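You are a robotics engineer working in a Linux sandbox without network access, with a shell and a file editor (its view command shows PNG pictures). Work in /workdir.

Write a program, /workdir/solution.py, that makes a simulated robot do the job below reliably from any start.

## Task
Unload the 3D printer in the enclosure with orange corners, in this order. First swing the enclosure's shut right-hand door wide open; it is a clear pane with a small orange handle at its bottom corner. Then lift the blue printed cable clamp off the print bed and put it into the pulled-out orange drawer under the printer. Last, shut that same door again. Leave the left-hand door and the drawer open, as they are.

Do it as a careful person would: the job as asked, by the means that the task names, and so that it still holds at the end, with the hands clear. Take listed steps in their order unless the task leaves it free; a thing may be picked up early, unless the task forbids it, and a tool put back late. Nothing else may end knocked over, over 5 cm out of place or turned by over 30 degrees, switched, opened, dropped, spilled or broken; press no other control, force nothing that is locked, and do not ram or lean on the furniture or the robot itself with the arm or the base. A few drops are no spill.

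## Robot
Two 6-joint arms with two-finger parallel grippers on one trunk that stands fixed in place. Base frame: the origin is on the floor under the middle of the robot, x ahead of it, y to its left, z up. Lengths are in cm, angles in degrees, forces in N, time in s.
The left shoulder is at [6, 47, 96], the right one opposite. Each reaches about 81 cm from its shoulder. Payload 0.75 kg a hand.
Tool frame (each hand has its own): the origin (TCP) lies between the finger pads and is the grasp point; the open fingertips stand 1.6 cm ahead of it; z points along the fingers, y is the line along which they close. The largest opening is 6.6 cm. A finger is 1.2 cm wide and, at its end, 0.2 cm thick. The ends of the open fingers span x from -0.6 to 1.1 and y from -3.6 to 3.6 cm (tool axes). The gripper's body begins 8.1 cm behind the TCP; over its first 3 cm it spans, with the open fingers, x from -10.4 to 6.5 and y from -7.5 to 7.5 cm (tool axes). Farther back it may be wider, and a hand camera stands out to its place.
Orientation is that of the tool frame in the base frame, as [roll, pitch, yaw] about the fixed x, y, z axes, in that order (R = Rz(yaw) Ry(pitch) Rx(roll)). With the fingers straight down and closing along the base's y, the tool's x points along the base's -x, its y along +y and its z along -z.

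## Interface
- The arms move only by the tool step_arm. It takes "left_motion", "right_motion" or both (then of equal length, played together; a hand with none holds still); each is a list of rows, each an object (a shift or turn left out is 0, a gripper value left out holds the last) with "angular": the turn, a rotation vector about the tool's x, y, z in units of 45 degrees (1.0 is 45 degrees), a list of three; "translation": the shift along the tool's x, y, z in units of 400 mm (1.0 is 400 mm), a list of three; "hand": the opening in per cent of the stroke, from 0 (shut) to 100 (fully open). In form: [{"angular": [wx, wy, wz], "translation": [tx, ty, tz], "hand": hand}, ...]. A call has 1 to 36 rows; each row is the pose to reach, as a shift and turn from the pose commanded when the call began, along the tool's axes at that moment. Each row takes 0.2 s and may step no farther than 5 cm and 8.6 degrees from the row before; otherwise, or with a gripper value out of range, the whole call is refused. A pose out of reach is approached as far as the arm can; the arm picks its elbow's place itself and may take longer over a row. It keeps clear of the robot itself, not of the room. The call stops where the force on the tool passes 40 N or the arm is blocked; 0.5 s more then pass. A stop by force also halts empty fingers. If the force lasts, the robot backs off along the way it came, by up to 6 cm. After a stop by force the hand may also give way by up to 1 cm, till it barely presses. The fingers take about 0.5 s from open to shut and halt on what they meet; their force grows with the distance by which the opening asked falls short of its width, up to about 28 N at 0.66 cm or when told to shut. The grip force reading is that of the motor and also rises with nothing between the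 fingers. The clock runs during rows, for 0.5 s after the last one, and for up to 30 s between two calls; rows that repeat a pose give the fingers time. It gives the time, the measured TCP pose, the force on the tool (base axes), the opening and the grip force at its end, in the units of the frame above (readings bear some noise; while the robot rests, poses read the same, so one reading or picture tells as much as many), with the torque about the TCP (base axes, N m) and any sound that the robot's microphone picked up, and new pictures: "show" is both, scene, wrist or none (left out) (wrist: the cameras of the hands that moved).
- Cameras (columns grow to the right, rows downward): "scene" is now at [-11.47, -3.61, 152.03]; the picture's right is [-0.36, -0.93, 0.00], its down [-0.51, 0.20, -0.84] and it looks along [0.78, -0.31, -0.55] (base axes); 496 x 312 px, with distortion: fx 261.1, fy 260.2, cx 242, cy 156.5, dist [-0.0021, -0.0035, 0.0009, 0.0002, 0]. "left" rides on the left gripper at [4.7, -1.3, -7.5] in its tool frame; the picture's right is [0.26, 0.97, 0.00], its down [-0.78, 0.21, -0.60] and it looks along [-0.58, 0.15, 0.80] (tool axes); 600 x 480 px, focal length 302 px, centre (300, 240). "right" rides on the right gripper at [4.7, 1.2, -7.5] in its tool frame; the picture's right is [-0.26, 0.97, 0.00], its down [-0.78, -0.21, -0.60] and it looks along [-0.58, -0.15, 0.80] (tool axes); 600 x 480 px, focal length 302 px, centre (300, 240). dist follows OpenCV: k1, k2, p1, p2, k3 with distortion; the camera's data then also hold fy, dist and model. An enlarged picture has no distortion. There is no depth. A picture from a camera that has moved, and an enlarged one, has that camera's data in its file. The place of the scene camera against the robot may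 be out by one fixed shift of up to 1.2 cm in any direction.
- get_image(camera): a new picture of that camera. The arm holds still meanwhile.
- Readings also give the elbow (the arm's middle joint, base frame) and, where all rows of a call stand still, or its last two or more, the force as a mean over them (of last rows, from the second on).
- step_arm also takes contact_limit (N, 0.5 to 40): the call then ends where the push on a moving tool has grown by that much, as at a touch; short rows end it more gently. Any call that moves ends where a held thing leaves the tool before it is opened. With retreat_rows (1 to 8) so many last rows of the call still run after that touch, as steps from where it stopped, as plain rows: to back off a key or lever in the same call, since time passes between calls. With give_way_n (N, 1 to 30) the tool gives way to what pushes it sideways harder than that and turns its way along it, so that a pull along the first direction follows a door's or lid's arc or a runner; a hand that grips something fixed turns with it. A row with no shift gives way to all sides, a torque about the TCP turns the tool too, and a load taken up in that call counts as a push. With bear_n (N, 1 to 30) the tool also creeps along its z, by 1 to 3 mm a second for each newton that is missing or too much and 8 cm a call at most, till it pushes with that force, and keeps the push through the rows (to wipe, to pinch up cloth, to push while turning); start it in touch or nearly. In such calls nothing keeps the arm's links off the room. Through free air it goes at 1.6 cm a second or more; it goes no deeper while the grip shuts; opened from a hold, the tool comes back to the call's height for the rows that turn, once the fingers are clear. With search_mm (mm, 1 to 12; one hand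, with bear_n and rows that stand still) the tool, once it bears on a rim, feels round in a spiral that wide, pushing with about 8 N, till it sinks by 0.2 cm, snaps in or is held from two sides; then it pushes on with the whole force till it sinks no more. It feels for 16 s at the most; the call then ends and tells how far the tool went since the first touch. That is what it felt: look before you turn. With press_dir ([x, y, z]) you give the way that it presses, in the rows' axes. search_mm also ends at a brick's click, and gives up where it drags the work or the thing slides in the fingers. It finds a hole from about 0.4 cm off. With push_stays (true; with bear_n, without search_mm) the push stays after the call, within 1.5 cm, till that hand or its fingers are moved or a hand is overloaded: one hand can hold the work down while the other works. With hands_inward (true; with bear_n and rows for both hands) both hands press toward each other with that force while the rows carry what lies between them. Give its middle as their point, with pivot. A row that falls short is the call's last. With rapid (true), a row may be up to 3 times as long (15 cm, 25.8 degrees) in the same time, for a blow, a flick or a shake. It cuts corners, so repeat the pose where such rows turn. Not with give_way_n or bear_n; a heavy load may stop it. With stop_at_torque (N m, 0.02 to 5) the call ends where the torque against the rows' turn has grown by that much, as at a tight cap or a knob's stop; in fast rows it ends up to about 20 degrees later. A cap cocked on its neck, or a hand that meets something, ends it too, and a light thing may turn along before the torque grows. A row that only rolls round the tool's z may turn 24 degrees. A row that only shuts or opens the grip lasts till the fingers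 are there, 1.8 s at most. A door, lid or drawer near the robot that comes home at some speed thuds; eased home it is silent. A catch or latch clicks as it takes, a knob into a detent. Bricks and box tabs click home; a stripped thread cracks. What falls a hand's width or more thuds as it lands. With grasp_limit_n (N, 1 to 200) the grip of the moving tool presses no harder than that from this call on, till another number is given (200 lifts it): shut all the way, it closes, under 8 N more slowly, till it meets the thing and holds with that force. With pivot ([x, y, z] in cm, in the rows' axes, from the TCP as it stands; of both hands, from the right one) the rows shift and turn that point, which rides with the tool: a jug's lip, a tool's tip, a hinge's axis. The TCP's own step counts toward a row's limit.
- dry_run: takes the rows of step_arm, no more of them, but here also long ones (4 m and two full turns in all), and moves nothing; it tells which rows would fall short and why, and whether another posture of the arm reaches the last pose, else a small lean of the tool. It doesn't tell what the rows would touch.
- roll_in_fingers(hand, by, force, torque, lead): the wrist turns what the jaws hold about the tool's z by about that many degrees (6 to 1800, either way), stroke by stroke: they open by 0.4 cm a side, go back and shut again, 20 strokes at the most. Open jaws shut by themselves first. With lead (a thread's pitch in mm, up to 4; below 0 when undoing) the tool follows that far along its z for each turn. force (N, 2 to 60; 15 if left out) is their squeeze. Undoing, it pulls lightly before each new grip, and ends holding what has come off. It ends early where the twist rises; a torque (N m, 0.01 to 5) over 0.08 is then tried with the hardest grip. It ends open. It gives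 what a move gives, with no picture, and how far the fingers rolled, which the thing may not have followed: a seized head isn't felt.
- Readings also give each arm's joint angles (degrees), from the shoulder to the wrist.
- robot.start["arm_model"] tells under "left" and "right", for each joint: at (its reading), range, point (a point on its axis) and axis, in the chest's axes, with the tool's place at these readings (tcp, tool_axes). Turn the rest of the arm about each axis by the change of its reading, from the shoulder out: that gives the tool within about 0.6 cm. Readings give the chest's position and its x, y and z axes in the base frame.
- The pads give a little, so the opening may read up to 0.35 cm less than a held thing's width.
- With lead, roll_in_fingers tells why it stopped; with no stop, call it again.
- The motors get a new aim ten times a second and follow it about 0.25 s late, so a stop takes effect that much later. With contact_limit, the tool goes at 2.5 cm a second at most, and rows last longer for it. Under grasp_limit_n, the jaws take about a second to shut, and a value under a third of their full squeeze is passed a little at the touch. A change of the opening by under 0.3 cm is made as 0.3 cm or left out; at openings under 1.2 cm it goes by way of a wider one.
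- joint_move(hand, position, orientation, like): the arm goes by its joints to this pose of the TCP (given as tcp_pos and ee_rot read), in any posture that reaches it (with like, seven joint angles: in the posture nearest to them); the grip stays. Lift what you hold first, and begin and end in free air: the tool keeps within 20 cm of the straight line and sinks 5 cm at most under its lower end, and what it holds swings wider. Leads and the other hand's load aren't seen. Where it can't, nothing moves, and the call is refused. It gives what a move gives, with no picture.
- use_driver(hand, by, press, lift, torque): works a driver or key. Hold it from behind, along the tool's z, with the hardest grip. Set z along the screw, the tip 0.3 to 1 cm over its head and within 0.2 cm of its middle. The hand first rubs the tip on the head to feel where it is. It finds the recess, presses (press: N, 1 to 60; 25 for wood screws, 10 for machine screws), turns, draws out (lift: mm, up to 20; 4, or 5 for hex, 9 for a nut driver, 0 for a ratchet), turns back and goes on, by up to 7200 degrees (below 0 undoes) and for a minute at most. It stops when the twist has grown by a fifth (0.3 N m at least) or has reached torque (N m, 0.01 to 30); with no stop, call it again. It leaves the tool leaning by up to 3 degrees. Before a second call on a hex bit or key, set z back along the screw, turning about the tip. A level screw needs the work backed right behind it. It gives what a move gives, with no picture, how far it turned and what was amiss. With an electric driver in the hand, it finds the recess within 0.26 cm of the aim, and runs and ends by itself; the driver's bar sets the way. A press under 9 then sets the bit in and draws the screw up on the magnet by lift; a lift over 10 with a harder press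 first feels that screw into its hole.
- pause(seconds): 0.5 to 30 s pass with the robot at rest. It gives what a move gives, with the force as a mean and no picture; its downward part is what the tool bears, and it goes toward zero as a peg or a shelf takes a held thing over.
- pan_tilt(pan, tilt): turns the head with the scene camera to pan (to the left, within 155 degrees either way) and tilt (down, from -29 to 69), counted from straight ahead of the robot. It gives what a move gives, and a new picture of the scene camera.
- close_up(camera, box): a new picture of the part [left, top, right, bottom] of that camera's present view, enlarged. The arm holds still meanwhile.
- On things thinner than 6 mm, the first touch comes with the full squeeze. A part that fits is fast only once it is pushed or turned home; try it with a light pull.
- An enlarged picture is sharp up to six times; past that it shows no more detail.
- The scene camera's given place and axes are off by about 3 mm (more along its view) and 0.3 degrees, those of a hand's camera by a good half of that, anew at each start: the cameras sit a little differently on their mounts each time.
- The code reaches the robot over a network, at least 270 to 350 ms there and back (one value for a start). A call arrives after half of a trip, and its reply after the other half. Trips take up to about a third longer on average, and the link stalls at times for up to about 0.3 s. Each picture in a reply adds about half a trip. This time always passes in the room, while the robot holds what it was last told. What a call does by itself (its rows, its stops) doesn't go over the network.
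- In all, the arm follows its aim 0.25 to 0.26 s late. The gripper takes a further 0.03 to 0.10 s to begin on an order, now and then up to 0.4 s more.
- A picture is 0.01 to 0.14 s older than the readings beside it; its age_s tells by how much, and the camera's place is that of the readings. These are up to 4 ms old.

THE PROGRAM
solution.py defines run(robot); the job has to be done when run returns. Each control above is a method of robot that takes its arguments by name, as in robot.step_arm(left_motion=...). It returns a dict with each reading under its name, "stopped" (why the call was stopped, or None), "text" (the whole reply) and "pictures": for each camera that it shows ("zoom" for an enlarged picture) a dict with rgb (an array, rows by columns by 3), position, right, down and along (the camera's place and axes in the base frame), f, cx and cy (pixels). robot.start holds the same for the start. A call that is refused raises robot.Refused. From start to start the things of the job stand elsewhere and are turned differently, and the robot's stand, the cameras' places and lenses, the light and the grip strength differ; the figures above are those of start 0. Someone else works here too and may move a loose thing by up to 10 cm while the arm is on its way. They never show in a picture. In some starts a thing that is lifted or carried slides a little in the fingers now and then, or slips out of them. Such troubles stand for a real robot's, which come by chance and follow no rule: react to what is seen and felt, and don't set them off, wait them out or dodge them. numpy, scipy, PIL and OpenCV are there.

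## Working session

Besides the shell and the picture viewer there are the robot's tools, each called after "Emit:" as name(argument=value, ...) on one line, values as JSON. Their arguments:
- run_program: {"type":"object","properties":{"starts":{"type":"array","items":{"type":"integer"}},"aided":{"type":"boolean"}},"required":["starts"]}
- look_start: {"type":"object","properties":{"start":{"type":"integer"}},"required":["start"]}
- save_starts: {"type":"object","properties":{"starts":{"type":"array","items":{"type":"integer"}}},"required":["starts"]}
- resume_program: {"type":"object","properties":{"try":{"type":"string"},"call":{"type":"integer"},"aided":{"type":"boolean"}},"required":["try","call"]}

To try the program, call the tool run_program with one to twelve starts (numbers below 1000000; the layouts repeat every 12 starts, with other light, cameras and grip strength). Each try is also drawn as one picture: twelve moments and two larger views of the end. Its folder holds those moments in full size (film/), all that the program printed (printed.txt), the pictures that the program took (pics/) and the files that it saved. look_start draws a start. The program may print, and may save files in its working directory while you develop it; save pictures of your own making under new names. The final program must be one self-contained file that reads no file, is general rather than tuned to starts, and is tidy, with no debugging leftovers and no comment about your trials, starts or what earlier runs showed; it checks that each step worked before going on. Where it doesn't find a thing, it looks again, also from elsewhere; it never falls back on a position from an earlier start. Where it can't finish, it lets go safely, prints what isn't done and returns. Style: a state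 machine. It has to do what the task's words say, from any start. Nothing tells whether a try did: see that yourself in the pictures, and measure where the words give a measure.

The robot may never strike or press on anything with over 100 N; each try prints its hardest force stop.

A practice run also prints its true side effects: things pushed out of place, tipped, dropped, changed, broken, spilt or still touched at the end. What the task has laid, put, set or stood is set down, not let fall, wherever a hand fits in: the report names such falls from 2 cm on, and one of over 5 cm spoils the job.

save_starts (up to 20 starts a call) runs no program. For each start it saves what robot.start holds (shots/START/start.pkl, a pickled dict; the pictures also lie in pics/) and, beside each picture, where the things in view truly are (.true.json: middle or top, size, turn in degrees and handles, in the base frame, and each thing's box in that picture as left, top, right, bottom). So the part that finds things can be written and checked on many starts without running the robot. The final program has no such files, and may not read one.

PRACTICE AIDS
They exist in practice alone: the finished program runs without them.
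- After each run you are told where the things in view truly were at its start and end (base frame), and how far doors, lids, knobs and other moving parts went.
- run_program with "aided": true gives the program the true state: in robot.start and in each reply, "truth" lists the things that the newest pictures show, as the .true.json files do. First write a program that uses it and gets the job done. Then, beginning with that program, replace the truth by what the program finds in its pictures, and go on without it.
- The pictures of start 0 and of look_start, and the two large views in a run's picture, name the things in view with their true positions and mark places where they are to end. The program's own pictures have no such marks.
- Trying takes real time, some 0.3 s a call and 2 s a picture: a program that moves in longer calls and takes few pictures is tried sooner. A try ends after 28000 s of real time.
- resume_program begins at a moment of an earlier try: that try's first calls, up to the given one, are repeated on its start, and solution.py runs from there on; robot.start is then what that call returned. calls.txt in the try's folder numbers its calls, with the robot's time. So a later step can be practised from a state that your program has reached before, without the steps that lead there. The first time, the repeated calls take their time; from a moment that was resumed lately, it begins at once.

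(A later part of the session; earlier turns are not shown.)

```bash
cd /workdir/dev; ls -la; cat build.sh; wc -l p*.py; cat p1.py
```

```text
total 40268
drwxr-xr-x 2 agent agent     4096 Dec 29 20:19 .
drwxr-xr-x 8 agent agent     4096 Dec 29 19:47 ..
-rw-r--r-- 1 agent agent 20485809 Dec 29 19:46 ba.pkl
-rwxr-xr-x 1 agent agent       92 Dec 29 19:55 build.sh
-rw-r--r-- 1 agent agent     2896 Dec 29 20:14 dbg.py
-rw-r--r-- 1 agent agent     1168 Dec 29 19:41 e1.py
-rw-r--r-- 1 agent agent     1553 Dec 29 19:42 e2.py
-rw-r--r-- 1 agent agent      926 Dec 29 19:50 e3.py
-rw-r--r-- 1 agent agent     3193 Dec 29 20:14 e4.py
-rw-r--r-- 1 agent agent      892 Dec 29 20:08 e5.py
-rw-r--r-- 1 agent agent     1881 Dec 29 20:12 f1.py
-rw-r--r-- 1 agent agent 20489761 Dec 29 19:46 fits.pkl
-rw-r--r-- 1 agent agent     1757 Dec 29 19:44 g0.py
-rw-r--r-- 1 agent agent      987 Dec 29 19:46 g1.py
-rw-r--r-- 1 agent agent     2267 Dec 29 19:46 g2.py
-rw-r--r-- 1 agent agent     1014 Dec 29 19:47 g3.py
-rw-r--r-- 1 agent agent     1045 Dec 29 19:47 g4.py
-rw-r--r-- 1 agent agent     1199 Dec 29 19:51 g5.py
-rw-r--r-- 1 agent agent     1602 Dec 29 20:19 g6.py
-rw-r--r-- 1 agent agent     3609 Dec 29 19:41 lib.py
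-rwxr-xr-x 1 agent agent       64 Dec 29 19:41 mk.sh
-rw-r--r-- 1 agent agent     3946 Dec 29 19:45 model.py
-rw-r--r-- 1 agent agent    10401 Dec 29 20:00 old_p1.py
-rw-r--r-- 1 agent agent    11751 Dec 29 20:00 p1.py
-rw-r--r-- 1 agent agent    19038 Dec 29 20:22 p2.py
-rw-r--r-- 1 agent agent    10874 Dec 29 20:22 p3.py
-rw-r--r-- 1 agent agent    11624 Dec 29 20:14 p4.py
-rw-r--r-- 1 agent agent     4455 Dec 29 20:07 p5.py
-rw-r--r-- 1 agent agent      836 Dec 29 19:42 sheet.py
-rw-r--r-- 1 agent agent     1423 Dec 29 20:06 show.py
-rw-r--r-- 1 agent agent    57742 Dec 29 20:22 sol.py
-rw-r--r-- 1 agent agent     1009 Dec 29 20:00 t1.py
-rw-r--r-- 1 agent agent     1420 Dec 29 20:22 t2.py
-rw-r--r-- 1 agent agent      725 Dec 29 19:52 t3.py
-rw-r--r-- 1 agent agent     1070 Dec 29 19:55 t4.py
-rw-r--r-- 1 agent agent     4622 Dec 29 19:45 vis.py
#!/bin/bash
cd /workdir/dev; cat $(ls p[1-9].py) > sol.py; cat sol.py "$@" > ../solution.py
  264 p1.py
  384 p2.py
  234 p3.py
  249 p4.py
   99 p5.py
 1230 total
"""Unload the 3D printer: open the right door, put the clamp into the drawer, shut the door.

Lengths are in cm and angles in degrees. All planning is done in the enclosure's frame: its
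origin is at the foot of the right door's hinge, x points into the enclosure, y to the left, z up.
"""
import copy
import itertools

import cv2
import numpy as np
from scipy.ndimage import map_coordinates
from scipy.optimize import least_squares
from scipy.spatial import ConvexHull
from scipy.spatial.distance import cdist
from scipy.spatial.transform import Rotation


# ------------------------------------------------------------------------------------ geometry

def vec(*values):
    return np.array(values, float)


def turn(axis, degrees):
    """Rotation matrices about the x (0), y (1) or z (2) axis."""
    angle = np.radians(np.asarray(degrees, float))
    i, j = (axis + 1) % 3, (axis + 2) % 3
    rot = np.zeros(angle.shape + (3, 3))
    rot[..., axis, axis] = 1
    rot[..., i, i] = rot[..., j, j] = np.cos(angle)
    rot[..., j, i] = np.sin(angle)
    rot[..., i, j] = -np.sin(angle)
    return rot


def apply(rot, v):
    return (rot @ np.asarray(v, float)[..., None])[..., 0]


def rotvec(rot):
    return Rotation.from_matrix(rot).as_rotvec(degrees=True)


def from_rotvec(v):
    return Rotation.from_rotvec(v, degrees=True).as_matrix()


def aim(heading, dip, roll=0.0):
    """Tool axes with the fingers along this heading, dipped below the level and rolled."""
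    return turn(2, heading) @ turn(1, 90 + np.asarray(dip, float)) @ turn(2, roll)


def grid(*axes):
    """One flat array per axis, which together hold every combination."""
    return np.array(list(itertools.product(*axes)), float).T


def corners(x0, x1, y0, y1, z0, z1):
    return grid((x0, x1), (y0, y1), (z0, z1)).T


def beads(start, end, count):
    return np.linspace(start, end, count, axis=-2)


# ------------------------------------------------------------------------ the room and the arms

TABLE_HEIGHT = 93.0
BED_Z = 6.5
DRAWER_FLOOR_Z = -9.9
DRAWER_Y = (4.0, 20.6)
DOOR_WIDTH = 21.8
LEFT_HINGE = vec(0, 44.2, 0)

FIXED_BOXES = (
    (0.5, 55.6, -5.5, 49.7, -5.0, 0.0),         # table top
    (0.5, 55.6, -5.5, 49.7, 43.2, 62.0),        # roof and what stands on it
    (0.5, 5.7, -5.5, 0.0, -93.0, 43.2),         # right post
    (0.5, 5.7, 44.2, 49.7, -93.0, 43.2),        # left post
    (-1.0, 0.5, 45.7, 49.0, 3.0, 11.0),         # power button
    (5.0, 55.6, -5.0, -2.0, 0.0, 43.2),         # right pane
    (5.0, 55.6, 46.2, 49.2, 0.0, 43.2),         # left pane
    (1.6, 6.0, 5.3, 32.2, 0.0, 3.5),            # printer's panel, with its keys and dial
    (2.4, 6.0, 5.3, 32.2, 0.0, 5.1),
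    (4.7, 30.0, 5.3, 32.2, 0.0, BED_Z),         # print bed and its tab
    (2.6, 5.0, 21.5, 29.5, 6.2, BED_Z),
    (22.5, 31.0, 8.5, 15.0, 26.5, 43.0),        # print head
    (27.0, 37.0, -2.0, 44.0, 27.5, 43.0),       # gantry
    (28.5, 39.0, 0.0, 7.5, 0.0, 43.0),          # right column
    (28.5, 39.0, 31.5, 44.0, 0.0, 43.0),        # left column
    (-1.8, 1.0, 21.8, 38.5, -10.2, -5.4),       # shut drawer
    (4.0, 60.0, -84.0, -27.5, -93.0, 62.0),     # the black enclosure and the room its door takes
    (-6.0, 4.0, -34.0, -30.6, 3.5, 57.0),
    (-17.4, -6.0, -32.0, -28.9, 3.5, 57.0))
DOOR_BOXES = np.array([(-0.3, 0.3, -0.5, DOOR_WIDTH, 0.3, 43.2),        # pane
                       (-2.9, 0.3, 18.6, DOOR_WIDTH, 0.3, 1.7)])        # handle
ROBOT_BOXES = ((-20.0, 21.0, -62.0, 62.0, 0.0, 84.0), (-24.0, -6.0, -9.0, 9.0, 84.0, 160.0))

UPPER_ARM, FOREARM, HAND = vec(5.955, 0, 30), 30.0, 19.97
JOINT_LEVERS = vec(1.1, 1.1, 0.8, 0.3, 0.35, 0.2)   # how far a degree moves the hand
FULL_OPENING = 6.6
FINGERTIP = 1.6
FINGER_BALLS = np.array([  # x, y beyond the pad, z, radius
    (0.25, 0.1, 1.2, 0.5), (0.2, 0.4, -0.2, 0.8), (0.1, 0.8, -2.0, 1.2), (0.0, 1.4, -4.2, 1.7),
    (0.0, 2.1, -6.5, 2.1)])
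HAND_BALLS = np.array(  # the rail, the bracket, the wrist
    [(0, y, -8.6, r) for y, r in ((-5.6, 2.4), (-2.8, 2.8), (0, 3.0), (2.8, 2.8), (5.6, 2.4))]
    + [(-8.2, 0, -10.6, 2.9), (-4.8, 0, -12.0, 2.3), (0, 0, -13.0, 3.0), (0, 0, -16.5, 3.2)])
CAMERA_BALL = vec(5.3, 1.35, -8.3, 1.4)
FOREARM_RADII = vec(3.6, 3.4, 3.3, 3.3, 3.3, 3.5, 3.8, 4.2, 4.6, 5.0, 5.3)
UPPER_ARM_RADII = np.full(8, 5.3)
NO_BALLS = np.zeros((0, 4))


def box_distance(points, boxes):
    """Signed distance of each point from the nearest of the axis-aligned boxes."""
    boxes = np.asarray(boxes, np.float32).reshape(-1, 3, 2)
    points = np.moveaxis(points, -1, 0).astype(np.float32, order="C")
    best = np.full(points.shape[1:], np.inf, np.float32)
    for box in boxes:
        x, y, z = (np.maximum(low - p, p - high) for (low, high), p in zip(box, points))
        outside = np.sqrt(np.maximum(x, 0) ** 2 + np.maximum(y, 0) ** 2 + np.maximum(z, 0) ** 2)
        best = np.minimum(best, outside + np.minimum(np.maximum(np.maximum(x, y), z), 0))
    return best


def ball_distance(points, balls):
    """Signed distance of each point from the nearest of the balls (x, y, z, radius)."""
    if not len(balls) or not points.size:
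        return np.full(points.shape[:-1], np.inf)
    apart = cdist(points.reshape(-1, 3), balls[:, :3]) - balls[:, 3]
    return apart.min(1).reshape(points.shape[:-1])


class Room:
    """What is known of the enclosure and of the things in it."""

    def __init__(self, site):
        self.site = np.array(site, float)   # the enclosure's x, y, z and yaw in the base frame
        self.door = 0.0
        self.left_door = 100.0
        self.drawer_front = -13.0
        self.drawer_contents = NO_BALLS
        self.clamp_balls = NO_BALLS

    def from_base(self, points):
        return (points - self.site[:3]) @ turn(2, self.site[3])

    def to_base(self, points):
        return points @ turn(2, self.site[3]).T + self.site[:3]

    def drawer_walls(self):
        front, (right, left) = self.drawer_front, DRAWER_Y
        return [(x0, x1, y0, y1, -10.3, -5.5) for x0, x1, y0, y1 in (
            (front, front + 0.3, right, left), (front, 1, right, right + 0.3),
            (front, 1, left - 0.3, left))]

    def distance(self, points):
        """Distance from everything but the right door and the clamp."""
        floor = (self.drawer_front - 2, 1, *DRAWER_Y, -10.3, DRAWER_FLOOR_Z)
        mirrored = ((points - LEFT_HINGE) * vec(1, -1, 1)) @ turn(2, self.left_door)
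        return np.min([box_distance(points, [*FIXED_BOXES, *self.drawer_walls(), floor]),
                       box_distance(mirrored, DOOR_BOXES) - 0.3,
                       box_distance(self.to_base(points), ROBOT_BOXES),
                       ball_distance(points, self.drawer_contents)], axis=0)


def links(q):
    """Elbow and wrist, seen from the shoulder, and the tool's axes at joint angles q."""
    upper = turn(2, q[..., 0]) @ turn(1, q[..., 1])
    fore = upper @ turn(1, q[..., 2])
    elbow = upper @ UPPER_ARM
    tool = fore @ turn(2, q[..., 3]) @ turn(1, q[..., 4]) @ turn(2, q[..., 5])
    return elbow, elbow + FOREARM * fore[..., 2], tool


def forward(q):
    """The TCP, seen from the shoulder, and the tool's axes at joint angles q."""
    _, wrist, rot = links(np.asarray(q, float))
    return wrist + HAND * rot[..., 2], rot


def inverse(tcp, rot):
    """Joint angles for tool poses that are given from the shoulder."""
    w = tcp - HAND * rot[..., 2]
    upper, kink = np.linalg.norm(UPPER_ARM), np.arctan2(UPPER_ARM[0], UPPER_ARM[2])
    cosine = ((w ** 2).sum(-1) - upper ** 2 - FOREARM ** 2) / (2 * upper * FOREARM)
    bend = np.arccos(np.clip(cosine, -1, 1))
    lift = (np.arctan2(np.hypot(w[..., 0], w[..., 1]), w[..., 2])
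            - np.arctan2(FOREARM * np.sin(bend), upper + FOREARM * np.cos(bend)))
    waist = np.arctan2(w[..., 1], w[..., 0])
    m = turn(1, -np.degrees(lift + bend)) @ turn(2, -np.degrees(waist)) @ rot
    return np.degrees(np.stack([
        waist, lift - kink, bend + kink, np.arctan2(m[..., 1, 2], m[..., 0, 2]),
        np.arccos(np.clip(m[..., 2, 2], -1, 1)), np.arctan2(m[..., 2, 1], -m[..., 2, 0])], -1))


class ArmModel:
    """An arm's poses and clearances in the enclosure's frame, in true joint angles."""

    def __init__(self, room, shoulder, limits):
        self.room, self.shoulder = room, shoulder
        self.low, self.high = limits[:, 0] + 8, limits[:, 1] - 8
        self.low[4] = 14            # the wrist stays bent one way, off its singular posture
        self.low[2] = 22            # the elbow is never quite straight
        self.load = NO_BALLS        # what the hand holds, in the tool's frame
        self.other_arm = NO_BALLS   # the idle arm

    def pose(self, q):
        tcp, rot = forward(q)
        return self.room.from_base(self.shoulder + tcp), turn(2, -self.room.site[3]) @ rot

    def solve(self, tcp, rot):
        """Joint angles for tool poses; NaN where a pose is out of reach."""
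        q = inverse(self.room.to_base(tcp) - self.shoulder, turn(2, self.room.site[3]) @ rot)
        return np.where(((q < self.low) | (q > self.high)).any(-1, keepdims=True), np.nan, q)

    def balls(self, q, opening):
        """Balls round the fingers, the load, the hand, the forearm and the upper arm, in order."""
        elbow, wrist, rot = links(q)
        finger = FINGER_BALLS + vec(0, opening / 2, 0, 0)
        camera = CAMERA_BALL * vec(1, -np.sign(self.shoulder[1]), 1, 1)
        tool = np.r_[finger, finger * vec(1, -1, 1, 1), self.load, HAND_BALLS, [camera]]
        centres = np.concatenate([
            wrist[:, None] + (tool[:, :3] + vec(0, 0, HAND)) @ rot.transpose(0, 2, 1),
            beads(wrist, elbow, len(FOREARM_RADII)),
            beads(elbow * 7 / 8, elbow * 0, len(UPPER_ARM_RADII))], 1)
        return (self.room.from_base(centres + self.shoulder),
                np.r_[tool[:, 3], FOREARM_RADII, UPPER_ARM_RADII])

    def clearance(self, q, opening, door=None, working=False):
        """Least gap to the surroundings for each posture; -inf for one that is out of reach.

        The fingers of a working hand are meant to be at the door or the clamp, and may come
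        closer to other things than the rest of the arm.
        """
        shape = q.shape[:-1]
        door = np.broadcast_to(self.room.door if door is None else door, shape).ravel()
        q = q.reshape(-1, 6)
        result = np.full(len(q), -np.inf)
        valid = ~np.isnan(q[:, 0])
        points, radii = self.balls(q[valid], opening)
        gap = np.minimum(self.room.distance(points), ball_distance(points, self.other_arm) - 2)
        work_gap = np.minimum(box_distance(points @ turn(2, door[valid]), DOOR_BOXES),
                              ball_distance(points, self.room.clamp_balls))
        fingers = 2 * len(FINGER_BALLS)
        if working:
            work_gap[:, :fingers] = np.inf
            gap[:, :fingers] += np.tile(vec(1.5, 1.3, 1.2, 0.8, 0.4), 2)
            gap[:, fingers:fingers + len(self.load)] = np.inf
        gap = np.minimum(gap, work_gap)
        tool = fingers + len(self.load) + len(HAND_BALLS) + 1
        gap[:, :tool] = np.minimum(gap[:, :tool], self.own_gap(points, radii, tool))
        result[valid] = (gap - radii).min(1)
        return result.reshape(shape)

    @staticmethod
    def own_gap(centres, radii, tool):
        """Distance of the tool's balls from the arm's own links, from mid-forearm to its foot."""
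        own = np.concatenate([centres[:, tool + 5::2], centres[:, -1:] - vec(0, 0, 9)], 1)
        own_radii = np.r_[radii[tool + 5::2], 9.0] - 2
        squares = ((centres[:, :tool] ** 2).sum(-1)[..., None] + (own ** 2).sum(-1)[:, None]
                   - 2 * centres[:, :tool] @ own.transpose(0, 2, 1))
        return (np.sqrt(np.maximum(squares, 0)) - own_radii).min(-1)
```

```bash
cd /workdir/dev; cat p2.py
```

```text
# -------------------------------------------------------------------------------------- seeing

PLAIN, ORANGE, TEAL, BLUE, HIDDEN = range(5)


class Solid:
    """A convex part of a model, with the colour it shows."""

    def __init__(self, points, colour):
        self.points, self.colour = np.array(points, float), colour
        hull = ConvexHull(self.points)
        self.facets = hull.equations
        self.planes = np.unique(np.round(hull.equations, 5), axis=0)
        self.edges = np.array([(corner[k - 1], corner[k - 2], i, j)
                               for i, corner in enumerate(hull.simplices)
                               for k, j in enumerate(hull.neighbors[i]) if i < j])

    def moved(self, rot, shift):
        other = copy.copy(self)
        other.points = self.points @ rot.T + shift
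        other.facets, other.planes = (
            np.c_[p[:, :3] @ rot.T, p[:, 3] - p[:, :3] @ rot.T @ shift]
            for p in (self.facets, self.planes))
        return other

    def rim(self, eye):
        """The ends of the edges that make its silhouette from the eye."""
        front = self.facets[:, :3] @ eye + self.facets[:, 3] > 0
        return self.points[self.edges[front[self.edges[:, 2]] != front[self.edges[:, 3]], :2]]

    def depth(self, eye, rays):
        slope = rays @ self.planes[:, :3].T
        slope[np.abs(slope) < 1e-9] = 1e-9
        t = -(self.planes[:, :3] @ eye + self.planes[:, 3]) / slope
        enter, leave = np.where(slope < 0, t, 0).max(1), np.where(slope > 0, t, 1e9).min(1)
        return np.where(enter < leave, enter, np.inf)


def block(colour, *box):
    return Solid(corners(*box), colour)


def moved(solids, rot=np.eye(3), shift=np.zeros(3)):
    return [solid.moved(rot, shift) for solid in solids]


def knob(colour, foot, radius, height):
    """A round control on the printer's sloping panel."""
    ring = turn(2, np.arange(0, 360, 30)) @ vec(radius, 0, 0)
    return Solid(np.r_[ring, ring + vec(0, 0, height)] @ turn(1, -45).T + foot, colour)


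def drawer_solids(front, y0, y1):
    lip = [(x, y, z) for x, inset in ((front, 0), (front - 2, 1.25))
           for y in (y0 + inset, y1 - inset) for z in (-10.1, -10.0)]
    return [block(ORANGE, front, front + 22, y0, y1, -10.05, -5.58), Solid(lip, ORANGE)]


LANDMARKS = [
    Solid([(s + lift, y, s - 0.23) for s in (1.78, 5.48) for y in (6.92, 12.88)
           for lift in (0, 0.02)], TEAL),                       # the printer's name plate
    knob(TEAL, vec(3.7, 28.0, 3.5), 1.03, 1.22),                # dial
    knob(ORANGE, vec(2.81, 15.8, 2.69), 0.77, 0.3),             # stop key
    *drawer_solids(0.25, 21.9, 38.34),                          # shut drawer
    block(ORANGE, 0.54, 5.6, -5.4, 0.0, -7.42, -4.88),          # corner pieces
    block(ORANGE, 0.54, 5.6, 44.2, 49.6, -7.42, -4.88),
    block(ORANGE, 0.54, 5.6, -5.4, 0.0, 0.0, 1.65),
    block(PLAIN, 0.49, 55.6, -5.4, 49.6, -4.88, -0.02),         # table top
    block(PLAIN, 0.7, 5.5, -5.3, -0.1, -40.0, 43.0),            # posts
    block(PLAIN, 0.7, 5.5, 44.3, 49.5, -40.0, -5.0),
    block(PLAIN, 4.8, 29.0, 6.9, 32.0, 6.3, BED_Z)]             # print bed
DRAWER = drawer_solids(0.0, 4.0, 20.58)                         # with its front at x = 0
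DOOR = [
    block(ORANGE, -0.47, 0.24, 18.59, 21.79, 0.39, 1.76),       # the handle's block and tab
    Solid([(x, y, z) for x, y in ((-0.47, 18.96), (-0.47, 21.73), (-2.87, 20.54), (-2.87, 21.73))
           for z in (0.43, 1.05)], ORANGE),
    block(ORANGE, -0.54, 0.24, -0.41, 5.02, 0.34, 2.32)]        # lower hinge
LEFT_DOOR = [Solid(solid.points * vec(1, -1, 1), solid.colour) for solid in DOOR]
CLAMP = [  # along x, standing on z = 0: its waist, its two ends and their four posts
    block(BLUE, -1.8, 1.8, -0.87, 0.87, 0.0, 1.1),
    *(Solid([(end * x, side * y, z) for x, y in ((1.6, 1.2), (3.25, 1.2), (3.47, 0.55))
             for side in (-1, 1) for z in (0.0, 1.1)], BLUE) for end in (-1, 1)),
    *(block(BLUE, x - 0.76, x + 0.76, y - 0.29, y + 0.29, 0.0, 1.83)
      for x in (-2.5, 2.5) for y in (-0.86, 0.86))]
FINGERS = [Solid([(x, side * y, z) for z, xs, ys in ((1.75, (-0.7, 1.2), (-0.15, 0.5)),
                                                     (-7.0, (-2.2, 2.3), (-0.15, 5.0)))
                  for x in xs for y in ys], HIDDEN) for side in (-1, 1)]


def door_at(angle):
    return moved(DOOR, turn(2, angle))


def left_door_at(angle):
    return moved(LEFT_DOOR, turn(2, -angle), LEFT_HINGE)


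def drawer_at(front):
    return moved(DRAWER, shift=vec(front, 0, 0))


def clamp_at(pose):
    """The clamp at this x, y, height of its foot and direction of its length."""
    return moved(CLAMP, turn(2, pose[3]), pose[:3])


class View:
    """A picture with its camera's pose, and what in it hides the scene."""

    def __init__(self, picture):
        self.focal = vec(picture["f"], picture.get("fy", picture["f"]))
        self.centre = vec(picture["cx"], picture["cy"])
        self.eye = np.array(picture["position"], float)
        axes = np.c_[picture["right"], picture["down"], picture["along"]]
        self.axes = Rotation.from_matrix(axes).as_matrix()
        self.covers = []
        self.rgb = np.ascontiguousarray(picture["rgb"])
        self.size = vec(*self.rgb.shape[1::-1])
        if picture.get("dist") is not None:
            lens = np.diag([*self.focal, 1.0])
            lens[:2, 2] = self.centre
            self.rgb = cv2.undistort(self.rgb, lens, np.array(picture["dist"], float))
        r, g, b = cv2.GaussianBlur(self.rgb.astype(np.float32), (0, 0), 0.8).transpose(2, 0, 1)
        self.tint = np.array([0 * r, r - 1.3 * g - 0.2 * b, (g + b) / 2 - 1.25 * r, b - g / 2 - r])
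        brightness = np.maximum(np.maximum(r, g), b) + 20
        self.mask = np.clip((self.tint / brightness - 0.1) / 0.15, 0, 1)

    def moved(self, rot, shift):
        other = copy.copy(self)
        other.eye, other.axes = rot @ self.eye + shift, rot @ self.axes
        other.covers = moved(self.covers, rot, shift)
        return other

    def project(self, points):
        local = (points - self.eye) @ self.axes
        return local[..., :2] / np.maximum(local[..., 2:], 1e-3) * self.focal + self.centre

    def inside(self, pixels, border=3):
        return ((pixels > border) & (pixels < self.size - 1 - border)).all(-1)

    def rays(self, pixels):
        return np.c_[(pixels - self.centre) / self.focal, np.ones(len(pixels))] @ self.axes.T

    def on_level(self, pixels, z):
        rays = self.rays(pixels)
        return self.eye + rays * (z - self.eye[2]) / rays[:, 2:]

    def cast(self, solids, pixels):
        """Which solid each pixel shows (len(solids) for none), its colour and its depth."""
        rays = self.rays(pixels)
        depth = np.array([s.depth(self.eye, rays) for s in solids] + [np.full(len(rays), 1e6)])
        which = depth.argmin(0)
        return which, np.array([s.colour for s in solids] + [PLAIN])[which], depth.min(0)

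    @staticmethod
    def sample(layers, colours, pixels):
        layer = np.broadcast_to(colours, pixels.shape[:-1])
        return map_coordinates(layers, [layer, pixels[..., 1], pixels[..., 0]], order=1)


def outline(view, solids, scenery=(), spacing=6):
    """Points on the visible colour boundaries that the solids should show.

    Gives the points, their pixels, the outward normals and the colours inside and outside.
    """
    owner, points, along = [np.zeros(0, int)], [np.zeros((0, 3))], [np.zeros((0, 3))]
    for k, solid in enumerate(solids):
        for ends in solid.rim(view.eye):
            count = int(min(80, np.linalg.norm(np.diff(view.project(ends), axis=0)) / spacing)) + 1
            points.append(ends[0] + np.outer((np.arange(count) + 0.5) / count, ends[1] - ends[0]))
            along.append(np.tile(ends[1] - ends[0], (count, 1)))
            owner.append(np.full(count, k))
    owner, points, along = (np.concatenate(a) for a in (owner, points, along))
    keep = ((points - view.eye) @ view.axes[:, 2] > 2) & view.inside(view.project(points))
    owner, points, along = owner[keep], points[keep], along[keep]
    pixels = view.project(points)
    normals = (view.project(points + 1e-4 * along) - pixels)[:, ::-1] * vec(1, -1)
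    middles = np.array([solid.points.mean(0) for solid in solids])[owner]
    inward = view.project(points + 1e-3 * (middles - points)) - pixels
    normals *= (-np.sign((inward * normals).sum(1))
                / (np.linalg.norm(normals, axis=1) + 1e-12))[:, None]
    everything = [*solids, *scenery, *view.covers]
    (_, deep, _), (shown, inner, _), (_, outer, _), (_, far, _) = (
        view.cast(everything, pixels + offset * normals) for offset in (-2.5, -0.3, 0.3, 2.5))
    keep = (shown == owner) & (deep == inner) & (far == outer) & (outer != inner)
    keep &= outer != HIDDEN
    return points[keep], pixels[keep], normals[keep], inner[keep], outer[keep]


def contrast(view, layers, boundary, offsets):
    """How much more of the inner colour than of the outer shows along the boundary's normals."""
    _, pixels, normals, inner, outer = boundary
    probes = pixels[:, None] + normals[:, None] * offsets[:, None]
    return view.sample(layers, inner[:, None], probes) - view.sample(layers, outer[:, None], probes)


def nearest_edges(view, boundary, reach):
    """How far along each normal the picture has its edge, and whether it has one."""
    offsets = np.arange(-reach - 3, reach + 3.1, 0.5)
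    tint, mask = (contrast(view, layers, boundary, offsets) for layers in (view.tint, view.mask))
    drop, offsets = tint[:, 4:-8] - tint[:, 8:-4], offsets[6:-6]
    score = np.where(mask[:, :-12] - mask[:, 12:] > 0.5, np.maximum(drop, 0), 0)
    score = score * np.exp(-0.5 * (offsets / reach) ** 2)
    peak = score.max(1)
    near = np.abs(offsets - offsets[score.argmax(1)][:, None]) <= 1.5
    weight = score * near * (score > 0.6 * peak[:, None])
    return weight @ offsets / (weight.sum(1) + 1e-9), peak > 3


def agreement(view, solids, scenery=(), slack=3.0):
    """How many of the solids' boundary points the picture bears out, and how many there are."""
    boundary = outline(view, solids, scenery, spacing=3)
    sides = contrast(view, view.mask, boundary, vec(-slack, slack))
    return (sides[:, 0] - sides[:, 1]).sum(), len(sides)


def picture_shift(view, solids, reach=80, cell=4):
    """The shift in pixels that best lays the solids' colours on the picture's."""
    width, height = (view.size // cell).astype(int)
    pad = reach // cell
    rows, columns = grid(range(-pad, height + pad), range(-pad, width + pad))
    pixels = (np.c_[columns, rows] + 0.5) * cell - 0.5
    expected, covered = (view.cast(some, pixels)[1].reshape(height + 2 * pad, -1)
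                         for some in (solids, view.covers))
    score = 0
    for colour in {solid.colour for solid in solids} - {PLAIN}:
        pattern = (expected == colour).astype(np.float32)
        pattern -= cv2.GaussianBlur(pattern, (0, 0), 5)
        seen = cv2.resize(view.mask[colour, :height * cell, :width * cell], (width, height),
                          interpolation=cv2.INTER_AREA) * (covered[pad:-pad, pad:-pad] != HIDDEN)
        score = score + cv2.matchTemplate(pattern, seen.astype(np.float32), cv2.TM_CCORR)
    row, column = np.unravel_index(score.argmax(), score.shape)
    return (pad - vec(column, row)) * cell


class Fit:
    """The small motion about a pivot that lays a model's outline on a picture.

    spread gives the expected size of the motion: three shifts, then three turns.
    """

    def __init__(self, view, solids, pivot, spread, scenery=(), search=True):
        self.pivot, self.motion = pivot, np.zeros(6)
        prior = np.diag(1 / np.array(spread, float) ** 2)
        self.information, self.support, self.share = prior, 0, 0.0
        points = outline(view, solids, scenery)[0]
        if len(points) < 10:
            return
        if search:
            slopes = self.slopes(view, points)[1].reshape(-1, 6)
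            shift, weight = np.tile(picture_shift(view, solids), len(points)), 0.04 / len(points)
            self.motion = np.linalg.solve(weight * slopes.T @ slopes + prior,
                                          weight * slopes.T @ shift)
        for reach in (20, 20, 14, 14, 9, 9, 6, 4, 3)[0 if search else 2:]:
            rot, shift = self.transform()
            boundary = outline(view, moved(solids, rot, shift), scenery)
            offsets, found = nearest_edges(view, boundary, reach)
            points, pixels, normals = (a[found] for a in boundary[:3])
            points, edges = (points - shift) @ rot, pixels + normals * offsets[found, None]
            scale = max(reach / 4, 1.0)
            for _ in range(4):
                pixels, slopes = self.slopes(view, points)
                miss = ((edges - pixels) * normals).sum(1)
                slopes = np.einsum("ij,ijk->ik", normals, slopes)
                weight = 1 / (1 + (miss / scale) ** 2) ** 2 / (8 * scale ** 2)
                self.information = slopes.T * weight @ slopes + prior
                self.motion = self.motion + np.linalg.solve(
                    self.information, slopes.T @ (weight * miss) - prior @ self.motion)
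        self.support = int((np.abs(miss) < 1.5).sum())
        self.share = self.support / max(len(found), 1)

    def transform(self, motion=None):
        motion = self.motion if motion is None else motion
        rot = from_rotvec(motion[3:])
        return rot, self.pivot - rot @ self.pivot + motion[:3]

    def inverse(self):
        rot, shift = self.transform()
        return rot.T, -rot.T @ shift

    def slopes(self, view, points):
        def pixels(motion):
            rot, shift = self.transform(motion)
            return view.project(points @ rot.T + shift)
        now = pixels(self.motion)
        return now, np.stack([(pixels(self.motion + 1e-3 * d) - now) / 1e-3 for d in np.eye(6)], -1)


def search_enclosure(view):
    """The enclosure's rough x, y, z and yaw in the base frame, from a whole scene picture."""
    marks = [  # colour, weight, box
        (TEAL, 2.0, (2.3, 2.3, 7.5, 12.3, 2.1, 2.1)), (TEAL, 1.0, (3.2, 3.2, 28, 28, 4.0, 4.0)),
        (ORANGE, 1.0, (-1.5, -0.3, 20, 21.3, 1.0, 1.0)), (ORANGE, 1.0, (0, 0, -4, 4, 1.0, 1.0)),
        (ORANGE, 1.5, (0.2, 0.2, 23, 37, -9, -6.5)), (ORANGE, 1.5, (-6, -3, 5, 19.5, -6, -6)),
        (ORANGE, 1.0, (0.5, 0.5, -4.5, -1, -6.5, -6)), (ORANGE, -2.0, (0.5, 0.5, 0, 16, -4, -2)),
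        (ORANGE, -1.5, (0.5, 0.5, 24, 40, -4, -1)), (ORANGE, -1.0, (-9, -6, 24, 36, -9, -9))]
    layers = np.array([cv2.GaussianBlur(layer, (0, 0), 1.2) for layer in view.mask])
    x, y = grid(np.arange(25, 85, 0.8), np.arange(-70, 45, 0.8))
    places, best = np.c_[x, y, np.full(len(x), TABLE_HEIGHT)], (-np.inf, None)
    for yaw in range(-30, 31, 3):
        score = 0
        for colour, weight, box in marks:
            points = np.unique(np.r_[corners(*box), [corners(*box).mean(0)]], axis=0)
            pixels = view.project(places[:, None] + points @ turn(2, yaw).T)
            score = score + weight * view.sample(layers, colour, pixels).mean(1)
        if score.max() > best[0]:
            best = score.max(), vec(*places[score.argmax()], yaw)
    return best[1]


def best_setting(view, model, settings, scenery, slack=4.0):
    """The setting of a moving part that the picture bears out best, or None if it bears out none."""
    scores = np.array([agreement(view, model(value), scenery, slack) for value in settings])
    top = scores[:, 0].argmax()
    if scores[top, 0] < max(8, 0.4 * scores[top, 1]):
        return None
    near = slice(max(top - 2, 0), top + 3)
    weight = np.maximum(scores[near, 0] - 0.8 * scores[top, 0], 0)
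    return float(weight @ settings[near] / weight.sum())


def clamp_sightings(view, room):
    """Where the picture shows blue things of the clamp's size: their feet, the largest first."""
    blue = cv2.morphologyEx((view.mask[BLUE] > 0.5).astype(np.uint8), cv2.MORPH_CLOSE,
                            np.ones((5, 5)))
    _, _, stats, middles = cv2.connectedComponentsWithStats(blue)
    supports = [(BED_Z, 3.5, 30, 6, 33), (DRAWER_FLOOR_Z, room.drawer_front, 3, *DRAWER_Y),
                (0.0, 0, 45, -2, 46)]
    found = []
    for area, middle in zip(stats[1:, cv2.CC_STAT_AREA], middles[1:]):
        for level, x0, x1, y0, y1 in supports:
            x, y, z = point = view.on_level(middle[None], level + 0.9)[0]
            depth = (point - view.eye) @ view.axes[:, 2]
            size = area * depth ** 2 / view.focal.prod()
            if depth > 0 and x0 < x < x1 and y0 < y < y1:
                if 2 < size < 30:
                    found.append((size, x, y, level))
                break
    return [vec(*foot) for _, *foot in sorted(found, reverse=True)]


def clamp_overlap(view, pose):
    """How well the clamp at this pose covers the blue round it in the picture, from 0 to 1."""
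    drawn, covered = np.zeros((2, *view.mask.shape[1:]), np.uint8)
    for layer, solids in ((drawn, clamp_at(pose)), (covered, view.covers)):
        for solid in solids:
            pixels = np.clip(view.project(solid.points), -3000, 3000)
            cv2.fillConvexPoly(layer, cv2.convexHull(np.round(pixels).astype(np.int32)), 1)
    reach = int(np.sqrt(drawn.sum()) / 4) * 2 + 1
    counted = cv2.dilate(drawn, np.ones((reach, reach))) * (1 - covered)
    blue = view.mask[BLUE] * counted
    return (blue * drawn).sum() / (np.maximum(blue, drawn * counted).sum() + 50)


def clamp_pose(view, foot):
    """The pose of the clamp that the picture shows at about this place."""
    pose = max((vec(*foot, yaw) for yaw in range(0, 180, 10)), key=lambda p: clamp_overlap(view, p))
    return refine_clamp(view, pose, (0.7, 0.7, 0.05, 0.1, 0.1, 8))


def refine_clamp(view, pose, spread):
    motion = Fit(view, clamp_at(pose), pose[:3], spread, search=False).motion
    return pose + motion[[0, 1, 2, 5]]


def drawer_contents(view, front):
    """Balls round what lies in the drawer: each dark shape is taken as round and on its floor."""
    rows, columns = grid(range(int(view.size[1])), range(int(view.size[0])))
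    pixels = np.c_[columns, rows]
    x, y, _ = view.on_level(pixels, -5.6).T
    inside = (x > front + 0.5) & (y > DRAWER_Y[0] + 0.5) & (y < DRAWER_Y[1] - 0.5)
    inside &= view.on_level(pixels, -4.9)[:, 0] < 0.2
    dark = inside.reshape(view.mask.shape[1:]) & (view.mask[ORANGE] < 0.3)
    thickness = cv2.distanceTransform(dark.astype(np.uint8), cv2.DIST_L2, 5)
    scale = np.linalg.norm(view.eye - vec(front / 2, 12, DRAWER_FLOOR_Z)) / view.focal.mean()
    balls = []
    while thickness.max() * scale > 0.15 and len(balls) < 40:
        row, column = np.unravel_index(thickness.argmax(), thickness.shape)
        radius = thickness[row, column] * scale
        balls.append([*view.on_level(vec(column, row)[None], DRAWER_FLOOR_Z + radius)[0], radius])
        cv2.circle(thickness, (int(column), int(row)), int((0.8 * radius + 0.3) / scale), 0, -1)
    return np.array(balls).reshape(-1, 4)
```

```bash
cd /workdir/dev; cat p3.py
```

```text
# ------------------------------------------------------------------------------------ planning

class Setback(Exception):
    """A step has not worked."""


def travel(a, b):
    """Roughly how far the hand moves between two postures."""
    return np.linalg.norm((b - a) * JOINT_LEVERS, axis=-1)


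def densify(path, step=1.0):
    """The same joint path, with a posture at least every so many cm of travel."""
    pieces = [np.linspace(a, b, int(travel(a, b) / step) + 2)[1:] for a, b in zip(path, path[1:])]
    return np.concatenate([[path[0]], *pieces])


class Router:
    """Finds a joint path through free air by growing a random tree from each end."""

    def __init__(self, arm, start, goal, opening, margin):
        self.arm, self.opening, self.margin = arm, opening, margin
        self.ends = np.array([start, goal])
        self.end_gaps = arm.clearance(self.ends, opening)
        self.random = np.random.default_rng(0)

    def free_part(self, a, b):
        """The postures from a toward b up to the first tight one, and whether b is reached."""
        q = densify([a, b], 1.5)
        near_ends = self.end_gaps - 0.2 + 0.12 * travel(q[:, None], self.ends)
        free = self.arm.clearance(q, self.opening) >= np.minimum(self.margin, near_ends.min(1))
        return (q, True) if free.all() else (q[:free.argmin()], False)

    def grow(self, tree, target):
        nearest = travel(np.array([branch[-1] for branch in tree]), target).argmin()
        part, whole = self.free_part(tree[nearest][-1], target)
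        for posture in [*part[5:-1:5], *part[-1:]] if whole or len(part) > 1 else []:
            tree.append([*tree[nearest], posture])
        return whole

    def search(self, rounds=400):
        if self.free_part(*self.ends)[1]:
            return list(self.ends)
        trees = [[[end]] for end in self.ends]
        for count in range(rounds):
            spread = vec(30, 40, 40, 40, 40, 40) * min(0.3 + count / 100, 1.5)
            target = self.random.uniform(np.maximum(self.ends.min(0) - spread, self.arm.low),
                                         np.minimum(self.ends.max(0) + spread, self.arm.high))
            grown, other = trees[count % 2], trees[1 - count % 2]
            self.grow(grown, target)
            if self.grow(other, grown[-1][-1]):
                return self.shorten(trees[0][-1] + trees[1][-1][-2::-1])
        return None

    def shorten(self, path):
        for _ in range(60):
            steps = np.sort(self.random.uniform(0, len(path) - 1, 2))
            i, j = steps.astype(int)
            a, b = (path[k] + (path[k + 1] - path[k]) * (s - k) for k, s in zip((i, j), steps))
            if i < j and self.free_part(a, b)[1]:
                path = [*path[:i + 1], a, b, *path[j + 1:]]
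        return path


def route(arm, start, goal, opening):
    """A joint path between two postures that keeps as well clear of things as it can."""
    for margin in (3.2, 2.2, 1.4):
        path = Router(arm, start, goal, opening, margin).search()
        if path is not None:
            return path
    raise Setback("there is no free way for the arm")


def smoothness(q):
    """A penalty for paths (along the first axis) on which a joint has to whirl."""
    jump = np.abs(np.diff(q, axis=0)).max((0, -1))
    return np.nan_to_num(np.maximum(jump - 15, 0) / 10, nan=np.inf)


class Hold:
    """A way of working the door.

    Its settings are the hand's slant to the door, its dip, its roll and its height.
    """

    def __init__(self, point, facing, contact, opening, retreat, slants, dips, rolls, heights):
        self.point, self.facing, self.contact = point, facing, contact
        self.opening, self.retreat = opening, retreat
        first, last, *rest = grid(slants, slants, dips, rolls, heights)
        self.choices = np.array([[first, *rest], [last, *rest]]).transpose(2, 0, 1)

    def pose(self, angle, setting, away=0.0):
        """The tool's pose with the door at this angle; away is 1 where it stands off."""
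        slant, dip, roll, height = np.moveaxis(setting, -1, 0)
        rot, door = aim(angle + self.facing + slant, dip, roll), turn(2, angle)
        point = self.point + np.multiply.outer(height, vec(0, 0, 1))
        point = point + np.multiply.outer(away, self.retreat)
        return apply(door, point) - apply(rot, self.contact), rot


PINCH = Hold(vec(-2.0, 20.9, 0), 0, vec(0.25, 0, 0.7), 3.2, vec(-4.5, 0, 1.0),
             range(-30, 31, 10), (14, 18, 22), (-90, 90), (0.74,))
CAGE = Hold(vec(0, 20.4, 0), -90, vec(0, 0, 0), FULL_OPENING, vec(0, 6.0, 0),
            range(-45, 46, 9), (5, 15, 27, 40), (0, 180), (6, 10, 15))
PUSH = Hold(vec(-0.1, 19.0, 0), 0, vec(0.25, 0, FINGERTIP), 0.0, vec(-4.0, 0, 0),
            range(-45, 46, 15), (15, 27, 40), (-90, 0, 90), (4, 8))


class Swing:
    """The best settings of a hold for turning the door from one angle to another."""

    def __init__(self, arm, hold, start, end):
        self.arm, self.hold, self.start, self.end = arm, hold, start, end
        count = int(abs(end - start) / 10) + 2
        share = np.r_[0, np.linspace(0, 1, count), 1][:, None]
        away = np.r_[1, np.zeros(count), 1][:, None]
        angles = start + (end - start) * share
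        first, last = hold.choices.transpose(1, 0, 2)
        q = arm.solve(*hold.pose(angles, first + (last - first) * share[..., None], away))
        scores = -smoothness(q) - 0.008 * (np.abs(first[:, 0]) + np.abs(last[:, 0]))
        if hold is PINCH:
            scores -= 0.02 * np.abs(last - first)[:, 0]
        usable = np.isfinite(scores)
        gaps = arm.clearance(q[:, usable], hold.opening, angles, working=True).min(0)
        bend = q[:, usable, 4].min(0)
        scores[usable] += np.minimum(gaps, 2.5) + np.minimum(bend - 30, 0) / 20
        self.score, self.settings = scores.max(), hold.choices[scores.argmax()]

    def pose(self, angle, away=0.0):
        share = np.clip((angle - self.start) / (self.end - self.start), 0, 1)
        first, last = self.settings
        return self.hold.pose(angle, first + np.multiply.outer(share, last - first), away)


def best_swing(arms, hold, start, ends):
    swing = max((Swing(arm, hold, start, end) for arm in arms for end in ends),
                key=lambda candidate: candidate.score)
    if swing.score < -1.5:
        raise Setback("no arm can follow the door")
    return swing


CLAMP_BALLS = np.array([(x, 0, 0.9, 1.3) for x in (-2.3, -0.8, 0.8, 2.3)])
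GRASP_POINT = vec(-2.2, 0, 0)   # the clamp is taken by the ribbed end that is nearer to the hand
RELEASE_OPENING = 3.8
UP = vec(0, 0, 1)


def clamp_balls(pose):
    """Balls round the clamp at each of these poses."""
    centres = pose[..., None, :3] + CLAMP_BALLS[:, :3] @ turn(2, -pose[..., 3])
    return np.concatenate([centres, 0 * centres[..., :1] + CLAMP_BALLS[:, 3:]], -1)


def clamp_hold(pose, skew, dip):
    """The tool's pose with its fingertips beside the clamp's end, just off what it stands on."""
    rot = aim(pose[..., 3] + skew, dip)
    tcp = pose[..., :3] + apply(turn(2, pose[..., 3]), GRASP_POINT) - apply(rot, vec(0.3, 0, 0.8))
    tcp -= 0.7 * np.sin(np.radians(skew))[..., None] * rot[..., 1]
    tcp[..., 2] = pose[..., 2] + 0.25 - FINGERTIP * rot[..., 2, 2] + 1.1 * np.abs(rot[..., 2, 0])
    return tcp, rot


def stretch_penalty(q):
    return np.nan_to_num(np.maximum(40 - q[..., 2], 0) / 25 + np.maximum(30 - q[..., 4], 0) / 20)


class Grasp:
    """An arm's best way to take the clamp. Askew, the closing fingers turn it into line."""

    def __init__(self, arm, clamp):
        flip, skew, dip = grid((0, 180), range(-48, 49, 4), range(20, 81, 4))
        tcp, rot = clamp_hold(clamp + np.outer(flip, vec(0, 0, 0, 1)), skew, dip)
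        q = arm.solve(np.array([tcp, self.above(tcp, rot)]), rot)
        gaps = arm.clearance(q, 5.5, working=True).min(0)
        scores = (np.minimum(gaps, 1.8) - np.abs(skew) / 35 - np.abs(dip - 56) / 40
                  - stretch_penalty(q[0]))
        scores[gaps < 0.3] = -np.inf
        best = scores.argmax()
        self.arm, self.score, self.gap = arm, scores[best], gaps[best]
        self.flip, self.skew, self.dip = flip[best], skew[best], dip[best]
        self.opening = min(5.0 + abs(self.skew) / 15, FULL_OPENING)

    @staticmethod
    def above(tcp, rot):
        return tcp - 2.5 * rot[..., 2] + 3.0 * UP

    def pose(self, clamp):
        return clamp_hold(clamp + vec(0, 0, 0, self.flip), self.skew, self.dip)

    def load(self):
        """Balls round the clamp once it is held, in the tool's frame."""
        tcp, rot = clamp_hold(np.zeros(4), 0.0, self.dip)
        return np.c_[(CLAMP_BALLS[:, :3] - tcp) @ rot, CLAMP_BALLS[:, 3]]


class Placement:
    """The best free spot in the drawer for the clamp, which was taken with the hand at this dip.

    Where the hand has to be steeper there, the clamp's free end lands first and it tips level.
    """

    def __init__(self, arm, held_dip):
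        room = arm.room
        x, y, yaw = grid(np.arange(room.drawer_front + 2, -1.5, 0.75),
                         np.arange(DRAWER_Y[0] + 2, DRAWER_Y[1] - 1.9, 0.75), range(-120, 121, 8))
        spots = np.c_[x, y, 0 * x + DRAWER_FLOOR_Z, yaw]
        centres = clamp_balls(spots)[..., :3]
        tall = room.drawer_contents[room.drawer_contents[:, 3] > 0.6]
        gap = np.minimum(box_distance(centres, room.drawer_walls()), ball_distance(centres, tall))
        gap = np.minimum(gap, 0.5 - centres[..., 0]).min(1) - 1.3
        floor_gap = np.minimum(ball_distance(centres, room.drawer_contents),
                               centres[..., 0] - room.drawer_front - 2.7).min(1) - 1.3
        merit = 1.5 * np.minimum(gap, 1.2) + 0.4 * np.clip(floor_gap, -1.5, 0.5)
        spot, dip = grid(np.flatnonzero(gap > 0.3), range(28, 81, 4))
        spots, merit = spots[spot.astype(int)], merit[spot.astype(int)]
        tcp, rot = clamp_hold(spots, 0 * dip, dip)
        rise = 6.5 + 5.7 * np.sin(np.radians(np.maximum(dip - held_dip, 0)))
        q = arm.solve(tcp + np.multiply.outer(np.outer((0, 0.5, 1), rise), UP), rot)
        scores = merit - np.abs(dip - held_dip) / 30 - stretch_penalty(q).max(0)
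        scores[np.isnan(q).any((0, 2))] = -np.inf
        gaps = np.full(len(scores), np.inf)
        for postures in q:
            alive = np.isfinite(scores) & (gaps > 0.3)
            gaps[alive] = np.minimum(
                gaps[alive], arm.clearance(postures[alive], RELEASE_OPENING, working=True))
        scores = np.where(gaps > 0.3, scores + 1.5 * np.minimum(gaps, 1.5), -np.inf)
        if not np.isfinite(scores).any():
            raise Setback("the hand cannot get to a free spot in the drawer")
        best = scores.argmax()
        self.spot, self.dip, self.gap, self.score = spots[best], dip[best], gaps[best], scores[best]
        self.tcp, self.rot, self.rise = tcp[best], rot[best], rise[best]
```

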